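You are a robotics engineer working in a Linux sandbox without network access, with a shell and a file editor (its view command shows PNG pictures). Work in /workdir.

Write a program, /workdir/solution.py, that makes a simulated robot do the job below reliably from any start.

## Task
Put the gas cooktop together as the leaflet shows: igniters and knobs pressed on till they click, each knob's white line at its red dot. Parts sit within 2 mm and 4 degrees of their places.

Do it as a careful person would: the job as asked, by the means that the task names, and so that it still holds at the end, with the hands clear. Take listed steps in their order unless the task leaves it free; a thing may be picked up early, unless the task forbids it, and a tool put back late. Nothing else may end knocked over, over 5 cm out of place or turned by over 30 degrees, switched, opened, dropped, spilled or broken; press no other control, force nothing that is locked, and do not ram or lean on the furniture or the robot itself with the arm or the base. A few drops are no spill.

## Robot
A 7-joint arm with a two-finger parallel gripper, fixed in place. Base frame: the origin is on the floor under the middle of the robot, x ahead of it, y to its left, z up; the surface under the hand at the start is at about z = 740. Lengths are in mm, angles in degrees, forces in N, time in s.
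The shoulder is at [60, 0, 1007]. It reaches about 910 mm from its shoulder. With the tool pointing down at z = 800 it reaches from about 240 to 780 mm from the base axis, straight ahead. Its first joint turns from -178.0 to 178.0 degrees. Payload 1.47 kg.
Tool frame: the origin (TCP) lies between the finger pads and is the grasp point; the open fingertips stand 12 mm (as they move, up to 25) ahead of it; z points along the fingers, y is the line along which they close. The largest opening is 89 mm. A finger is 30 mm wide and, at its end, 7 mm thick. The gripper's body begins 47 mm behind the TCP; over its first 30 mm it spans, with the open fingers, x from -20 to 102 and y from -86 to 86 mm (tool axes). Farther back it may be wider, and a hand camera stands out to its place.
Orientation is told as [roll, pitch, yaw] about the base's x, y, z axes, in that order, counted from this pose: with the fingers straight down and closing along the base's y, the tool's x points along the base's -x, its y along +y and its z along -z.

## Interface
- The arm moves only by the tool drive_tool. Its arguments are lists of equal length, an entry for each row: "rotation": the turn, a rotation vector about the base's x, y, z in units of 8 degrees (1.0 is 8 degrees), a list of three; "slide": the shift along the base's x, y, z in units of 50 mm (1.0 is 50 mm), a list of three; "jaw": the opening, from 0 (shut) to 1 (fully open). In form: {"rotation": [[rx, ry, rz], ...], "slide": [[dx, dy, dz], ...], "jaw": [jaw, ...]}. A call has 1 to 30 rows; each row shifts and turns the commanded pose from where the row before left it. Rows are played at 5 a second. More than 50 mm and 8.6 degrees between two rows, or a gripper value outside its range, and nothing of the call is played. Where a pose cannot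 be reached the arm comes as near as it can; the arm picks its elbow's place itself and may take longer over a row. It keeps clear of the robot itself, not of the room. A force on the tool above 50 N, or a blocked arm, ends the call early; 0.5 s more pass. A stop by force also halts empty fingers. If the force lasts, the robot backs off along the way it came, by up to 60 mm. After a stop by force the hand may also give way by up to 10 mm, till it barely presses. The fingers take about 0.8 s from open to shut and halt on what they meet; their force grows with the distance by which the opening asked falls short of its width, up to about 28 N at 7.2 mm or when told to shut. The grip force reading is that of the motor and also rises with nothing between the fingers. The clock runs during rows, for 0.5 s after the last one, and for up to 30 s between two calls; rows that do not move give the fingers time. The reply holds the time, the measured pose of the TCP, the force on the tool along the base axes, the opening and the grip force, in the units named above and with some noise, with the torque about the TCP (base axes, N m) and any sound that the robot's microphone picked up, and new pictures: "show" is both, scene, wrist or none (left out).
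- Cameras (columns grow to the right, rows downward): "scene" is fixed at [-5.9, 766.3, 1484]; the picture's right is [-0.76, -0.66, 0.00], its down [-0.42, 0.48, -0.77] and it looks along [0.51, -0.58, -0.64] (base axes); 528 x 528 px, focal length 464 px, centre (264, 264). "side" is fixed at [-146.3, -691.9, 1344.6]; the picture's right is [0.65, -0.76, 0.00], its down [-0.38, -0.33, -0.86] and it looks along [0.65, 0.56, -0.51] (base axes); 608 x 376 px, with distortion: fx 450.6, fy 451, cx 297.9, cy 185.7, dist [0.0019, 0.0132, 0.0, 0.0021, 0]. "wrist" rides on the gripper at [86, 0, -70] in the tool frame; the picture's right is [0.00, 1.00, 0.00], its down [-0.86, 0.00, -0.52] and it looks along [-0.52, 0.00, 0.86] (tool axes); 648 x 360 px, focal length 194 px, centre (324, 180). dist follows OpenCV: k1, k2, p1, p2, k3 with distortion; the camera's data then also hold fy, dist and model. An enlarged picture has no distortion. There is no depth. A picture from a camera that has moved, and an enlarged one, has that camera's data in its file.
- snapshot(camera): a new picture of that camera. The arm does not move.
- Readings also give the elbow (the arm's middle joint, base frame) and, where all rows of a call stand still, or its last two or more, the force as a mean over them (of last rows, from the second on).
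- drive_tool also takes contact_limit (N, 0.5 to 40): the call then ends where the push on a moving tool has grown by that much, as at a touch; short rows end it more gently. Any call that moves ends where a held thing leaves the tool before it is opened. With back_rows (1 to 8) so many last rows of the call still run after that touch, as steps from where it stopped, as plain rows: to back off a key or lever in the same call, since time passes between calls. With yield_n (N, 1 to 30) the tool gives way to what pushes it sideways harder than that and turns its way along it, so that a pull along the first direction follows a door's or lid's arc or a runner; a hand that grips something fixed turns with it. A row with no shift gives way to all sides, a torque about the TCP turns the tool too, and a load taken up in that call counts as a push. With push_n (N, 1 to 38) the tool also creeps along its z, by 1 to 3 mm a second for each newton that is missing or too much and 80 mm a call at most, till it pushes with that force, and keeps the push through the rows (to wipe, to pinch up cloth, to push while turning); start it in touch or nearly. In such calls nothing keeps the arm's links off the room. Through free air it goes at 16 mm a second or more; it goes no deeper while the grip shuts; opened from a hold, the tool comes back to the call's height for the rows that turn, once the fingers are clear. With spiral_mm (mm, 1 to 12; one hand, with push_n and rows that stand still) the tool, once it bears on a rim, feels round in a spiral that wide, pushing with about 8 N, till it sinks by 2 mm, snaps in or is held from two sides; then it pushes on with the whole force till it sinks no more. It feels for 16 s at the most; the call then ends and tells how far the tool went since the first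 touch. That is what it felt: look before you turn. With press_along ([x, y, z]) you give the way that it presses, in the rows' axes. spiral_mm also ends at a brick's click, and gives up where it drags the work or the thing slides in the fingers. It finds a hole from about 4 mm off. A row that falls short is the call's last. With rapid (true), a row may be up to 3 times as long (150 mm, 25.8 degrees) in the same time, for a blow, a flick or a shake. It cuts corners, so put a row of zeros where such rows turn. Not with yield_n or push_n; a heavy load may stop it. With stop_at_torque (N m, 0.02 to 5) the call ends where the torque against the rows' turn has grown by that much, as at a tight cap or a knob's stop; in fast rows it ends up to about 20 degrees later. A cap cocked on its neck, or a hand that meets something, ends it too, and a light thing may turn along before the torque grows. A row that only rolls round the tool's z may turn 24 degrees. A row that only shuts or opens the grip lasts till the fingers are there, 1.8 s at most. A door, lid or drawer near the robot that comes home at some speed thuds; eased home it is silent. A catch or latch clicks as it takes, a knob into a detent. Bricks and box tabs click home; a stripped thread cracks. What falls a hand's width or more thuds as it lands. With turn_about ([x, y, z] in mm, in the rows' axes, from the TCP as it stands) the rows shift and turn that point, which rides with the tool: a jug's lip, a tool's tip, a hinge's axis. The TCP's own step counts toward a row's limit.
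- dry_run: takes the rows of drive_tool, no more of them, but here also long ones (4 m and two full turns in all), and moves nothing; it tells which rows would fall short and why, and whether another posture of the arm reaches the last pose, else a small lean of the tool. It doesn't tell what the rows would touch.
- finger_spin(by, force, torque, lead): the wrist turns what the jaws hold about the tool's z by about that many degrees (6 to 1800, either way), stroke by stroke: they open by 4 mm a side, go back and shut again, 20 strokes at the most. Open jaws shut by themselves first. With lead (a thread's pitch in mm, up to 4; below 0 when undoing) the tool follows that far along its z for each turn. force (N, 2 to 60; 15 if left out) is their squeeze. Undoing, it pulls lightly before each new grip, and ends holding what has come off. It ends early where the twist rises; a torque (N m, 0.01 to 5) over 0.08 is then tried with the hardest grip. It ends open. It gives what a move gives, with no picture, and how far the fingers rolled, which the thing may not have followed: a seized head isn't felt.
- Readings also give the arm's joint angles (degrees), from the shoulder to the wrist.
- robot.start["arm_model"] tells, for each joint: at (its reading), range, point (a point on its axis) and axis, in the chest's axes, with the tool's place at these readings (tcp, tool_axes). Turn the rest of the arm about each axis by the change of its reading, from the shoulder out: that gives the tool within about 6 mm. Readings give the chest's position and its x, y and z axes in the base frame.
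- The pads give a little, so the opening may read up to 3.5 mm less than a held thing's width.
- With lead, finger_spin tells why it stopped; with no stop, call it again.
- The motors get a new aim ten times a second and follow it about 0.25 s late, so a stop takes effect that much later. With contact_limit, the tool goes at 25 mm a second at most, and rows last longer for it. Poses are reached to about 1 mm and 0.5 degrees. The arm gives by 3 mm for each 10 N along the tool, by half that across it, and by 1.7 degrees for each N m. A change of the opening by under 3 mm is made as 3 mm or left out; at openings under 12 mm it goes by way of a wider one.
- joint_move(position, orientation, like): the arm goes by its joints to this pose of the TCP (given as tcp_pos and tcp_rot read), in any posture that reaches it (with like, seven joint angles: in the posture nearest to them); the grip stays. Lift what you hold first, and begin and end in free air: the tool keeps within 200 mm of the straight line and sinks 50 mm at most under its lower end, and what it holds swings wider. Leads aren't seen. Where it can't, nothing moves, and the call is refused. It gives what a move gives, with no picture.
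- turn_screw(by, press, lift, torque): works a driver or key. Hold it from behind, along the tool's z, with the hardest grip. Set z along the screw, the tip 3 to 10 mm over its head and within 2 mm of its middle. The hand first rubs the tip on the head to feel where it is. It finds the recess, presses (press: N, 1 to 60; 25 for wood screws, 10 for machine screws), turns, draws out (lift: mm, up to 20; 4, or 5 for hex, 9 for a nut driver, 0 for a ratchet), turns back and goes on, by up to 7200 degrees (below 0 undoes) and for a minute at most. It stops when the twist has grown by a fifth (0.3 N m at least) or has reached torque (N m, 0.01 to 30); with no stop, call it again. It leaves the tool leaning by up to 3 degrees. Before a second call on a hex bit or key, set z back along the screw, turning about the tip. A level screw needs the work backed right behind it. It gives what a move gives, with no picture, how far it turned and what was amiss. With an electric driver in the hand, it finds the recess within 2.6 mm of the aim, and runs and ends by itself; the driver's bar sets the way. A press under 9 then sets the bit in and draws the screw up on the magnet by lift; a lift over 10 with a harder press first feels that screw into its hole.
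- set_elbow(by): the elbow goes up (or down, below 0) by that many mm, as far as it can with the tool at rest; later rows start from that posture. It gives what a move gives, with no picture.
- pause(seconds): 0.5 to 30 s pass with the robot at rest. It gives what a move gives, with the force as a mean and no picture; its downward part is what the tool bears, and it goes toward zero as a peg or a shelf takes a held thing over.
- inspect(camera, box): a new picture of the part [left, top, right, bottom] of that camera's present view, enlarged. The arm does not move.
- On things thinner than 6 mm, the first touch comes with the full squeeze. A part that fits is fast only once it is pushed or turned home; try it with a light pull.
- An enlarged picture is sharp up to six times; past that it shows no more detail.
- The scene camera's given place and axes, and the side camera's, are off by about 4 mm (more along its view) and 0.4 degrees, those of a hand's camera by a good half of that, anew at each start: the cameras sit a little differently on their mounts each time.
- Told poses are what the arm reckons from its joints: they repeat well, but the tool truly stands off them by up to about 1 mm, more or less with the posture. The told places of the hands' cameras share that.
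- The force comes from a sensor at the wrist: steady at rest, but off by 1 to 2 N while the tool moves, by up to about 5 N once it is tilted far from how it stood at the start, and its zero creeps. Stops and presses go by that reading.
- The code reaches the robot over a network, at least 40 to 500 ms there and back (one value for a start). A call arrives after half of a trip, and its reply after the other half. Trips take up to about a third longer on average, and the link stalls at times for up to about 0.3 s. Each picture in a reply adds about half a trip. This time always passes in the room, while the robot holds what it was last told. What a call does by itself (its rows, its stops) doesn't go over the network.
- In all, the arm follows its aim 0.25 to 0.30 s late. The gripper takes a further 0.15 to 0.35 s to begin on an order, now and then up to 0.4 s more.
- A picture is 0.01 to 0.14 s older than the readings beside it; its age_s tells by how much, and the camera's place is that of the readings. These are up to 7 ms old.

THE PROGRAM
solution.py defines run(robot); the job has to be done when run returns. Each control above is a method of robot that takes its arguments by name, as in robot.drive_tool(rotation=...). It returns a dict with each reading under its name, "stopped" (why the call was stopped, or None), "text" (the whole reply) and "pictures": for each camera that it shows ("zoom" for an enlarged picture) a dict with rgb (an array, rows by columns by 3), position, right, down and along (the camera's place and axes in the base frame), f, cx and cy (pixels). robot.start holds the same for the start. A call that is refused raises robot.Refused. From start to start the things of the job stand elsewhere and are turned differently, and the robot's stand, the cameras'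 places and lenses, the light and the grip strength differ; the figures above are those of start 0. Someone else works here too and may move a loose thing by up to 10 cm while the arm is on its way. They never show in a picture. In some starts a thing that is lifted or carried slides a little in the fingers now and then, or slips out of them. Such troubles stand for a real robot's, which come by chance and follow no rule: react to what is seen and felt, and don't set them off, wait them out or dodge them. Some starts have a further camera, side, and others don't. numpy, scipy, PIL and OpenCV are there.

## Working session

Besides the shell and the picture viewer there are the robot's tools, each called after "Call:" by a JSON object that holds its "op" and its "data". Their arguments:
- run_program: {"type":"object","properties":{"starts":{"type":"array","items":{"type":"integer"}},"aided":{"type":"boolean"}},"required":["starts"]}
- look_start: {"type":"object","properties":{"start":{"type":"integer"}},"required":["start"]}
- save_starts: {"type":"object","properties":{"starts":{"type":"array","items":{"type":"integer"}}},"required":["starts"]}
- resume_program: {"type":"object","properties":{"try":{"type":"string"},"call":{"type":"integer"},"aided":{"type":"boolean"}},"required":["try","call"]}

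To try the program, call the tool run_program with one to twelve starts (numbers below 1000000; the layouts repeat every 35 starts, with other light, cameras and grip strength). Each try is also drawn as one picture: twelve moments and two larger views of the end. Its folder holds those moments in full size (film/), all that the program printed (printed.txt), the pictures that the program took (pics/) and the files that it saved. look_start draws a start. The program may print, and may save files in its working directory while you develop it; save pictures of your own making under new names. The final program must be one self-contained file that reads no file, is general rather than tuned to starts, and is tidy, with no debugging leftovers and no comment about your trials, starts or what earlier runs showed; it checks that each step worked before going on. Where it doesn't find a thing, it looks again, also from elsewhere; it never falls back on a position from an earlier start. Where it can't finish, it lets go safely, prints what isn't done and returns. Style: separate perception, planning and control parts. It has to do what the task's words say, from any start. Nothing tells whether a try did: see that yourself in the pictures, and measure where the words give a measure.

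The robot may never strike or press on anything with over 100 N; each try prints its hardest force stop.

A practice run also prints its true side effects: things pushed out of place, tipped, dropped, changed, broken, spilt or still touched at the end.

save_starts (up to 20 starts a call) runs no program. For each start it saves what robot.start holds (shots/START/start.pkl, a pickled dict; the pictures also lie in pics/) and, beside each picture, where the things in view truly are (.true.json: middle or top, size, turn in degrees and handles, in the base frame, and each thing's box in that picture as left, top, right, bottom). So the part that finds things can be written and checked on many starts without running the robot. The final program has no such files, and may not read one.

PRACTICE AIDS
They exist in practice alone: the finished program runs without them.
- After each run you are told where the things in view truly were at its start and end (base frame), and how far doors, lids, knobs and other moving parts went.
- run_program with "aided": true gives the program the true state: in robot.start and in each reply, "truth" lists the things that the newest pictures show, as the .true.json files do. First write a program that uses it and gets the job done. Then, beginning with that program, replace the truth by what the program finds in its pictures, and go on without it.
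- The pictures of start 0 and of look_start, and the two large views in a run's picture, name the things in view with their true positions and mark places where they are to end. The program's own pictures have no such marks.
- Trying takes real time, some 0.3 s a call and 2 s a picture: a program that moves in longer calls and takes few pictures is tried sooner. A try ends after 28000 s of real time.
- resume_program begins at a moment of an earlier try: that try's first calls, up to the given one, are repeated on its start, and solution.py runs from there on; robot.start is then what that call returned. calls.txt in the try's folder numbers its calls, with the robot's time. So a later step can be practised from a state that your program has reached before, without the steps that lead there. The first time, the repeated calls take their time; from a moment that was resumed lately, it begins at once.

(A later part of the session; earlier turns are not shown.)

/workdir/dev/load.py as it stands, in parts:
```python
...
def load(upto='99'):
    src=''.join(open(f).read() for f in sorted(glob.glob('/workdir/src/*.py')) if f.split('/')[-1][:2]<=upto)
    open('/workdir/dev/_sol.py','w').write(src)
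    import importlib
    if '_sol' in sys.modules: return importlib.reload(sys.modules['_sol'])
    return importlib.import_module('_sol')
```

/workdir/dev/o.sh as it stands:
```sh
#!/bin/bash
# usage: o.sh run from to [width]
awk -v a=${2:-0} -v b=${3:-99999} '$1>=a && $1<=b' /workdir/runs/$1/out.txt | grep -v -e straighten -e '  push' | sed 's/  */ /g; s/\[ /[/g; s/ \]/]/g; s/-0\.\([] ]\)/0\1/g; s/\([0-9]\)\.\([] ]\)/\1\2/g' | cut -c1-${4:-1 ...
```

Call:
{"op": "run_program", "data": {"starts": [32,33,34,3,5,6,8,9]}}

```text
start 32: the program ran to its end; ended at 1071 s after 591 calls; force stops 0; side effects: none; picture: runs/036_start32/film.png
truly, at the start (base frame, mm): large burner base middle [141.0, 541.0, 749.0], turned -53.0 degrees; large burner crown middle [34.0, 463.0, 749.0], turned -44.0 degrees; large burner cap middle [177.0, 694.0, 747.0], turned 69.0 degrees; pan support middle [323.0, 793.0, 766.0], turned 19.0 degrees; knob seal middle [212.0, 250.0, 744.0], turned -41.0 degrees; knob collar middle [419.0, 113.0, 745.0], turned -118.0 degrees; small burner base middle [616.0, 57.0, 749.0], turned -36.0 degrees; small burner crown middle [669.0, -77.0, 749.0], turned -110.0 degrees; small burner cap middle [776.0, 101.0, 747.0], turned 46.0 degrees; pan support middle [855.0, 250.0, 766.0], turned 54.0 degrees; knob seal middle [374.0, 175.0, 744.0], turned 55.0 degrees; knob collar middle [309.0, 201.0, 745.0], turned -169.0 degrees; igniter middle [181.0, 376.0, 744.0], turned 70.0 degrees; burner knob middle [112.0, 394.0, 753.0], turned -172.0 degrees; igniter middle [254.0, 232.0, 744.0], turned 100.0 degrees; burner knob middle [151.0, 329.0, 753.0], turned 35.0 degrees
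truly, at the end (base frame, mm): large burner base middle [339.0, 469.0, 788.0], turned -46.0 degrees; large burner crown middle [338.0, 469.0, 799.0], turned -84.0 degrees; large burner cap middle [338.0, 469.0, 809.0], turned 39.0 degrees; pan support middle [339.0, 469.0, 805.0], turned -45.0 degrees; knob seal middle [624.0, 267.0, 783.0], turned -66.0 degrees; knob collar middle [624.0, 267.0, 784.0], turned -108.0 degrees; small burner base middle [472.0, 335.0, 788.0], turned -45.0 degrees; small burner crown middle [472.0, 334.0, 799.0], turned -75.0 degrees; small burner cap middle [472.0, 333.0, 809.0], turned 76.0 degrees; pan support middle [473.0, 334.0, 805.0], turned 45.0 degrees; knob seal middle [540.0, 182.0, 783.0], turned 56.0 degrees; knob collar middle [539.0, 182.0, 784.0], turned 120.0 degrees; burner knob middle [624.0, 267.0, 802.0], turned -45.0 degrees; burner knob middle [540.0, 182.0, 802.0], turned -45.0 degrees; gas cooktop middle [444.0, 362.0, 770.0], turned -45.0 degrees; cooktop leaflet middle [617.0, 572.0, 873.0], turned -46.0 degrees
pan support: there was no room to grip it
pan support: it has slid too far in the fingers
pan support: it slipped out of the fingers
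The cooktop is put together.

start 33: the program ran to its end; ended at 1039 s after 528 calls; force stops 0; side effects: none; picture: runs/036_start33/film.png
truly, at the start (base frame, mm): large burner base middle [493.0, 424.0, 749.0], turned -100.0 degrees; large burner crown middle [473.0, 537.0, 749.0], turned -155.0 degrees; large burner cap middle [372.0, 505.0, 747.0], turned 29.0 degrees; pan support middle [729.0, 421.0, 766.0], turned -15.0 degrees; knob seal middle [395.0, 10.0, 744.0], turned 79.0 degrees; knob collar middle [365.0, -69.0, 745.0], turned -99.0 degrees; small burner base middle [525.0, -312.0, 749.0], turned -78.0 degrees; small burner crown middle [516.0, -451.0, 749.0], turned -70.0 degrees; small burner cap middle [372.0, -323.0, 747.0], turned 34.0 degrees; pan support middle [729.0, -343.0, 766.0], turned 71.0 degrees; knob seal middle [342.0, -4.0, 744.0], turned 51.0 degrees; knob collar middle [349.0, -222.0, 745.0], turned 39.0 degrees; igniter middle [395.0, 157.0, 744.0], turned 125.0 degrees; burner knob middle [384.0, 310.0, 753.0], turned 53.0 degrees; igniter middle [403.0, 64.0, 744.0], turned -92.0 degrees; burner knob middle [369.0, 233.0, 753.0], turned 59.0 degrees
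truly, at the end (base frame, mm): large burner base middle [570.0, 191.0, 788.0], turned -90.0 degrees; large burner crown middle [571.0, 192.0, 799.0], turned 175.0 degrees; large burner cap middle [571.0, 192.0, 809.0], turned -11.0 degrees; pan support middle [571.0, 192.0, 805.0], turned 0.0 degrees; knob seal middle [630.0, -153.0, 783.0], turned 70.0 degrees; knob collar middle [630.0, -153.0, 784.0], turned -109.0 degrees; small burner base middle [571.0, 2.0, 788.0], turned -90.0 degrees; small burner crown middle [570.0, 2.0, 799.0], turned -30.0 degrees; small burner cap middle [570.0, 2.0, 809.0], turned 84.0 degrees; pan support middle [571.0, 1.0, 805.0], turned 90.0 degrees; knob seal middle [510.0, -153.0, 783.0], turned 25.0 degrees; knob collar middle [511.0, -153.0, 784.0], turned 59.0 degrees; burner knob middle [630.0, -153.0, 802.0], turned -90.0 degrees; burner knob middle [510.0, -153.0, 802.0], turned -90.0 degrees; gas cooktop middle [570.0, 42.0, 770.0], turned -90.0 degrees; cooktop leaflet middle [843.0, -6.0, 873.0], turned -89.0 degrees
The cooktop is put together.

start 34: the program ran to its end; ended at 1281 s after 584 calls; force stops 0; side effects: none; picture: runs/036_start34/film.png
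truly, at the start (base frame, mm): large burner base middle [475.0, 389.0, 749.0], turned -79.0 degrees; large burner crown middle [520.0, 502.0, 749.0], turned -180.0 degrees; large burner cap middle [356.0, 411.0, 747.0], turned 89.0 degrees; pan support middle [692.0, 385.0, 766.0], turned -120.0 degrees; knob seal middle [364.0, -219.0, 744.0], turned 73.0 degrees; knob collar middle [374.0, -41.0, 745.0], turned -84.0 degrees; small burner base middle [564.0, -457.0, 749.0], turned -29.0 degrees; small burner crown middle [578.0, -343.0, 749.0], turned 171.0 degrees; small burner cap middle [453.0, -398.0, 747.0], turned -175.0 degrees; pan support middle [726.0, -378.0, 766.0], turned -2.0 degrees; knob seal middle [448.0, -323.0, 744.0], turned -14.0 degrees; knob collar middle [366.0, -393.0, 745.0], turned -33.0 degrees; igniter middle [379.0, 232.0, 744.0], turned 97.0 degrees; burner knob middle [354.0, 306.0, 753.0], turned 59.0 degrees; igniter middle [329.0, 63.0, 744.0], turned 145.0 degrees; burner knob middle [375.0, 133.0, 753.0], turned -153.0 degrees
truly, at the end (base frame, mm): large burner base middle [570.0, 142.0, 788.0], turned -91.0 degrees; large burner crown middle [570.0, 141.0, 799.0], turned 150.0 degrees; large burner cap middle [570.0, 141.0, 809.0], turned 59.0 degrees; pan support middle [571.0, -49.0, 805.0], turned -180.0 degrees; knob seal middle [510.0, -203.0, 783.0], turned 93.0 degrees; knob collar middle [511.0, -203.0, 784.0], turned -94.0 degrees; small burner base middle [571.0, -48.0, 788.0], turned -90.0 degrees; small burner crown middle [571.0, -48.0, 799.0], turned -158.0 degrees; small burner cap middle [570.0, -48.0, 809.0], turned -135.0 degrees; pan support middle [570.0, 142.0, 805.0], turned 0.0 degrees;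 knob seal middle [631.0, -203.0, 783.0], turned 8.0 degrees; knob collar middle [631.0, -203.0, 784.0], turned -3.0 degrees; igniter middle [610.0, 142.0, 795.0], turned 50.0 degrees; burner knob middle [630.0, -203.0, 802.0], turned -90.0 degrees; igniter middle [604.0, -48.0, 795.0], turned -93.0 degrees; burner knob middle [510.0, -203.0, 802.0], turned -90.0 degrees
large burner base: it slipped out of the fingers
small burner crown: the fingers did not get hold of it
pan support: it has slid too far in the fingers
The cooktop is put together.

start 3: the program ran to its end; ended at 1031 s after 555 calls; force stops 0; side effects: none; picture: runs/036_start3/film.png
truly, at the start (base frame, mm): large burner base middle [548.0, 380.0, 749.0], turned -95.0 degrees; large burner crown middle [426.0, 477.0, 749.0], turned -81.0 degrees; large burner cap middle [436.0, 373.0, 747.0], turned 153.0 degrees; pan support middle [763.0, 413.0, 766.0], turned 59.0 degrees; knob seal middle [415.0, -3.0, 744.0], turned -42.0 degrees; knob collar middle [428.0, -147.0, 745.0], turned -105.0 degrees; small burner base middle [555.0, -398.0, 749.0], turned 107.0 degrees; small burner crown middle [563.0, -512.0, 749.0], turned 135.0 degrees; small burner cap middle [422.0, -360.0, 747.0], turned -99.0 degrees; pan support middle [786.0, -398.0, 766.0], turned 9.0 degrees; knob seal middle [400.0, -68.0, 744.0], turned 106.0 degrees; knob collar middle [384.0, -275.0, 745.0], turned -157.0 degrees; igniter middle [372.0, 127.0, 744.0], turned 31.0 degrees; burner knob middle [404.0, 257.0, 753.0], turned 27.0 degrees; igniter middle [388.0, 83.0, 744.0], turned -43.0 degrees; burner knob middle [419.0, 179.0, 753.0], turned 174.0 degrees
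truly, at the end (base frame, mm): large burner base middle [620.0, 141.0, 788.0], turned -91.0 degrees; large burner crown middle [621.0, 142.0, 799.0], turned -121.0 degrees; large burner cap middle [620.0, 142.0, 809.0], turned 123.0 degrees; pan support middle [621.0, 142.0, 805.0], turned 90.0 degrees; knob seal middle [560.0, -203.0, 783.0], turned -144.0 degrees; knob collar middle [680.0, -204.0, 784.0], turned -106.0 degrees; small burner base middle [621.0, -49.0, 788.0], turned -90.0 degrees; small burner crown middle [621.0, -48.0, 799.0], turned -175.0 degrees; small burner cap middle [620.0, -48.0, 809.0], turned -59.0 degrees; pan support middle [621.0, -49.0, 805.0], turned 0.0 degrees; knob seal middle [680.0, -203.0, 783.0], turned 101.0 degrees; knob collar middle [561.0, -203.0, 784.0], turned -137.0 degrees; igniter middle [660.0, 142.0, 795.0], turned -25.0 degrees; burner knob middle [680.0, -203.0, 802.0], turned -90.0 degrees; igniter middle [654.0, -48.0, 795.0], turned 25.0 degrees; burner knob middle [560.0, -203.0, 802.0], turned -90.0 degrees
pan support: it has slid too far in the fingers
The cooktop is put together.

start 5: the program ran to its end; ended at 994 s after 545 calls; force stops 0; side effects: none; picture: runs/036_start5/film.png
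truly, at the start (base frame, mm): large burner base middle [54.0, 617.0, 749.0], turned -3.0 degrees; large burner crown middle [-52.0, 700.0, 749.0], turned -106.0 degrees; large burner cap middle [-89.0, 579.0, 747.0], turned 13.0 degrees; pan support middle [174.0, 776.0, 766.0], turned 64.0 degrees; knob seal middle [451.0, 87.0, 744.0], turned -116.0 degrees; knob collar middle [527.0, 34.0, 745.0], turned 128.0 degrees; small burner base middle [570.0, 153.0, 749.0], turned -37.0 degrees; small burner crown middle [624.0, -30.0, 749.0], turned -84.0 degrees; small burner cap middle [650.0, 77.0, 747.0], turned -128.0 degrees; pan support middle [761.0, 251.0, 766.0], turned 52.0 degrees; knob seal middle [284.0, 199.0, 744.0], turned -178.0 degrees; knob collar middle [372.0, 160.0, 745.0], turned 159.0 degrees; igniter middle [220.0, 265.0, 744.0], turned 116.0 degrees; burner knob middle [5.0, 508.0, 753.0], turned -75.0 degrees; igniter middle [200.0, 323.0, 765.0], turned -45.0 degrees; burner knob middle [108.0, 432.0, 753.0], turned -165.0 degrees
truly, at the end (base frame, mm): large burner base middle [268.0, 539.0, 788.0], turned -45.0 degrees; large burner crown middle [268.0, 539.0, 799.0], turned -136.0 degrees; large burner cap middle [268.0, 539.0, 809.0], turned -27.0 degrees; pan support middle [402.0, 405.0, 805.0], turned 45.0 degrees; knob seal middle [554.0, 338.0, 783.0], turned -100.0 degrees; knob collar middle [554.0, 337.0, 784.0], turned 158.0 degrees; small burner base middle [402.0, 405.0, 788.0], turned -45.0 degrees; small burner crown middle [402.0, 405.0, 799.0], turned -34.0 degrees; small burner cap middle [402.0, 405.0, 809.0], turned -87.0 degrees; pan support middle [267.0, 540.0, 805.0], turned 45.0 degrees; knob seal middle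 [469.0, 253.0, 783.0], turned 171.0 degrees; knob collar middle [469.0, 254.0, 784.0], turned 169.0 degrees; igniter middle [296.0, 567.0, 795.0], turned 180.0 degrees; burner knob middle [554.0, 338.0, 802.0], turned -45.0 degrees; igniter middle [426.0, 429.0, 795.0], turned -64.0 degrees; burner knob middle [469.0, 253.0, 802.0], turned -45.0 degrees
pan support: it has slid too far in the fingers
The cooktop is put together.

start 6: the program ran to its end; ended at 1162 s after 580 calls; force stops 0; side effects: none; picture: runs/036_start6/film.png
truly, at the start (base frame, mm): large burner base middle [482.0, 397.0, 749.0], turned -90.0 degrees; large burner crown middle [468.0, 513.0, 749.0], turned 55.0 degrees; large burner cap middle [373.0, 421.0, 747.0], turned -77.0 degrees; pan support middle [741.0, 439.0, 766.0], turned 162.0 degrees; knob seal middle [350.0, 10.0, 744.0], turned -11.0 degrees; knob collar middle [380.0, -278.0, 745.0], turned -166.0 degrees; small burner base middle [526.0, -394.0, 749.0], turned -54.0 degrees; small burner crown middle [372.0, -441.0, 749.0], turned 79.0 degrees; small burner cap middle [305.0, -80.0, 747.0], turned 114.0 degrees; pan support middle [799.0, -358.0, 766.0], turned -109.0 degrees; knob seal middle [370.0, -55.0, 744.0], turned -82.0 degrees; knob collar middle [381.0, -188.0, 745.0], turned -97.0 degrees; igniter middle [337.0, 60.0, 744.0], turned -177.0 degrees; burner knob middle [387.0, 260.0, 753.0], turned 82.0 degrees; igniter middle [337.0, 115.0, 744.0], turned 2.0 degrees; burner knob middle [351.0, 181.0, 753.0], turned -7.0 degrees
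truly, at the end (base frame, mm): large burner base middle [571.0, 192.0, 788.0], turned -89.0 degrees; large burner crown middle [571.0, 192.0, 799.0], turned 25.0 degrees; large burner cap middle [571.0, 192.0, 809.0], turned -107.0 degrees; pan support middle [741.0, 439.0, 766.0], turned 162.0 degrees; knob seal middle [350.0, 10.0, 744.0], turned -11.0 degrees; knob collar middle [380.0, -278.0, 745.0], turned -166.0 degrees; small burner base middle [571.0, 2.0, 788.0], turned -90.0 degrees; small burner crown middle [571.0, 1.0, 799.0], turned 126.0 degrees; small burner cap middle [450.0, -286.0, 726.0], turned 19.0 degrees; pan support middle [799.0, -358.0, 766.0], turned -109.0 degrees; knob seal middle [369.0, -56.0, 744.0], turned -82.0 degrees; knob collar middle [381.0, -188.0, 745.0], turned -97.0 degrees; igniter middle [604.0, 2.0, 795.0], turned 26.0 degrees; burner knob middle [376.0, 365.0, 753.0], turned 180.0 degrees; igniter middle [610.0, 192.0, 795.0], turned 47.0 degrees; burner knob middle [351.0, 181.0, 753.0], turned -7.0 degrees
small burner cap: it slipped out of the fingers
small burner cap: it no longer shows where it lay
small burner cap: it slipped out of the fingers
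small burner cap: there was no room to grip it
small burner cap: there was no room to grip it
small burner cap: there was no room to grip it
small burner cap: there was no room to grip it
small burner cap: the fingers did not get hold of it
small burner cap: the fingers did not get hold of it
small burner cap: there was no room to grip it
Stopped: the small burner cap could not be fitted. Not fitted: small burner cap, knob seal, knob seal, knob collar, knob collar, burner knob, burner knob, pan support, pan support.

start 8: the program ran to its end; ended at 935 s after 513 calls; force stops 0; side effects: none; picture: runs/036_start8/film.png
truly, at the start (base frame, mm): large burner base middle [115.0, 550.0, 749.0], turned -92.0 degrees; large burner crown middle [53.0, 669.0, 749.0], turned -117.0 degrees; large burner cap middle [-7.0, 493.0, 747.0], turned -148.0 degrees; pan support middle [319.0, 807.0, 766.0], turned 174.0 degrees; knob seal middle [312.0, 170.0, 744.0], turned -158.0 degrees; knob collar middle [417.0, 108.0, 745.0], turned -43.0 degrees; small burner base middle [603.0, 44.0, 749.0], turned -42.0 degrees; small burner crown middle [764.0, 17.0, 749.0], turned 154.0 degrees; small burner cap middle [612.0, -116.0, 747.0], turned -135.0 degrees; pan support middle [864.0, 216.0, 766.0], turned 7.0 degrees; knob seal middle [340.0, 208.0, 744.0], turned -144.0 degrees; knob collar middle [551.0, -39.0, 745.0], turned -110.0 degrees; igniter middle [242.0, 192.0, 744.0], turned -48.0 degrees; burner knob middle [67.0, 432.0, 753.0], turned -154.0 degrees; igniter middle [271.0, 252.0, 765.0], turned -45.0 degrees; burner knob middle [213.0, 328.0, 753.0], turned -17.0 degrees
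truly, at the end (base frame, mm): large burner base middle [337.0, 469.0, 788.0], turned -45.0 degrees; large burner crown middle [337.0, 469.0, 799.0], turned -157.0 degrees; large burner cap middle [336.0, 469.0, 809.0], turned 173.0 degrees; pan support middle [339.0, 468.0, 805.0], turned -135.0 degrees; knob seal middle [624.0, 267.0, 783.0], turned -155.0 degrees; knob collar middle [624.0, 268.0, 784.0], turned -33.0 degrees; small burner base middle [473.0, 334.0, 788.0], turned -45.0 degrees; small burner crown middle [472.0, 334.0, 799.0], turned -176.0 degrees; small burner cap middle [472.0, 334.0, 809.0], turned -85.0 degrees; pan support middle [472.0, 333.0, 805.0], turned -45.0 degrees; knob seal middle [540.0, 182.0, 783.0], turned -155.0 degrees; knob collar middle [540.0, 181.0, 784.0], turned -79.0 degrees; igniter middle [366.0, 496.0, 795.0], turned 102.0 degrees; burner knob middle [624.0, 267.0, 802.0], turned -45.0 degrees; igniter middle [496.0, 358.0, 795.0], turned -55.0 degrees; burner knob middle [540.0, 182.0, 802.0], turned -45.0 degrees
The cooktop is put together.

start 9: the program ran to its end; ended at 1093 s after 557 calls; force stops 0; side effects: none; picture: runs/036_start9/film.png
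truly, at the start (base frame, mm): large burner base middle [462.0, 343.0, 749.0], turned 68.0 degrees; large burner crown middle [471.0, 481.0, 749.0], turned 86.0 degrees; large burner cap middle [374.0, 465.0, 747.0], turned 170.0 degrees; pan support middle [752.0, 377.0, 766.0], turned 178.0 degrees; knob seal middle [386.0, -2.0, 744.0], turned 95.0 degrees; knob collar middle [344.0, -131.0, 745.0], turned 9.0 degrees; small burner base middle [488.0, -341.0, 749.0], turned -98.0 degrees; small burner crown middle [512.0, -471.0, 749.0], turned -1.0 degrees; small burner cap middle [366.0, -356.0, 747.0], turned 179.0 degrees; pan support middle [693.0, -392.0, 766.0], turned -37.0 degrees; knob seal middle [344.0, -51.0, 744.0], turned 74.0 degrees; knob collar middle [409.0, -440.0, 745.0], turned 8.0 degrees; igniter middle [338.0, 83.0, 744.0], turned 0.0 degrees; burner knob middle [371.0, 204.0, 753.0], turned 45.0 degrees; igniter middle [337.0, 2.0, 744.0], turned 170.0 degrees; burner knob middle [346.0, 132.0, 753.0], turned -94.0 degrees
truly, at the end (base frame, mm): large burner base middle [571.0, 142.0, 788.0], turned -90.0 degrees; large burner crown middle [571.0, 142.0, 799.0], turned 54.0 degrees; large burner cap middle [571.0, 142.0, 809.0], turned 130.0 degrees; pan support middle [571.0, -48.0, 805.0], turned 90.0 degrees; knob seal middle [510.0, -203.0, 783.0], turned 134.0 degrees; knob collar middle [631.0, -203.0, 784.0], turned 9.0 degrees; small burner base middle [570.0, -48.0, 788.0], turned -90.0 degrees; small burner crown middle [571.0, -48.0, 799.0], turned 39.0 degrees; small burner cap middle [571.0, -48.0, 809.0], turned -141.0 degrees; pan support middle [571.0, 142.0, 805.0], turned 0.0 degrees; knob seal middle [631.0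, -203.0, 783.0], turned 70.0 degrees; knob collar middle [510.0, -203.0, 784.0], turned 38.0 degrees; igniter middle [604.0, -48.0, 795.0], turned -95.0 degrees; burner knob middle [630.0, -203.0, 802.0], turned -90.0 degrees; igniter middle [610.0, 142.0, 795.0], turned 34.0 degrees; burner knob middle [510.0, -203.0, 802.0], turned -90.0 degrees
large burner crown: it slipped out of the fingers
knob collar: it slipped out of the fingers
The cooktop is put together.
```

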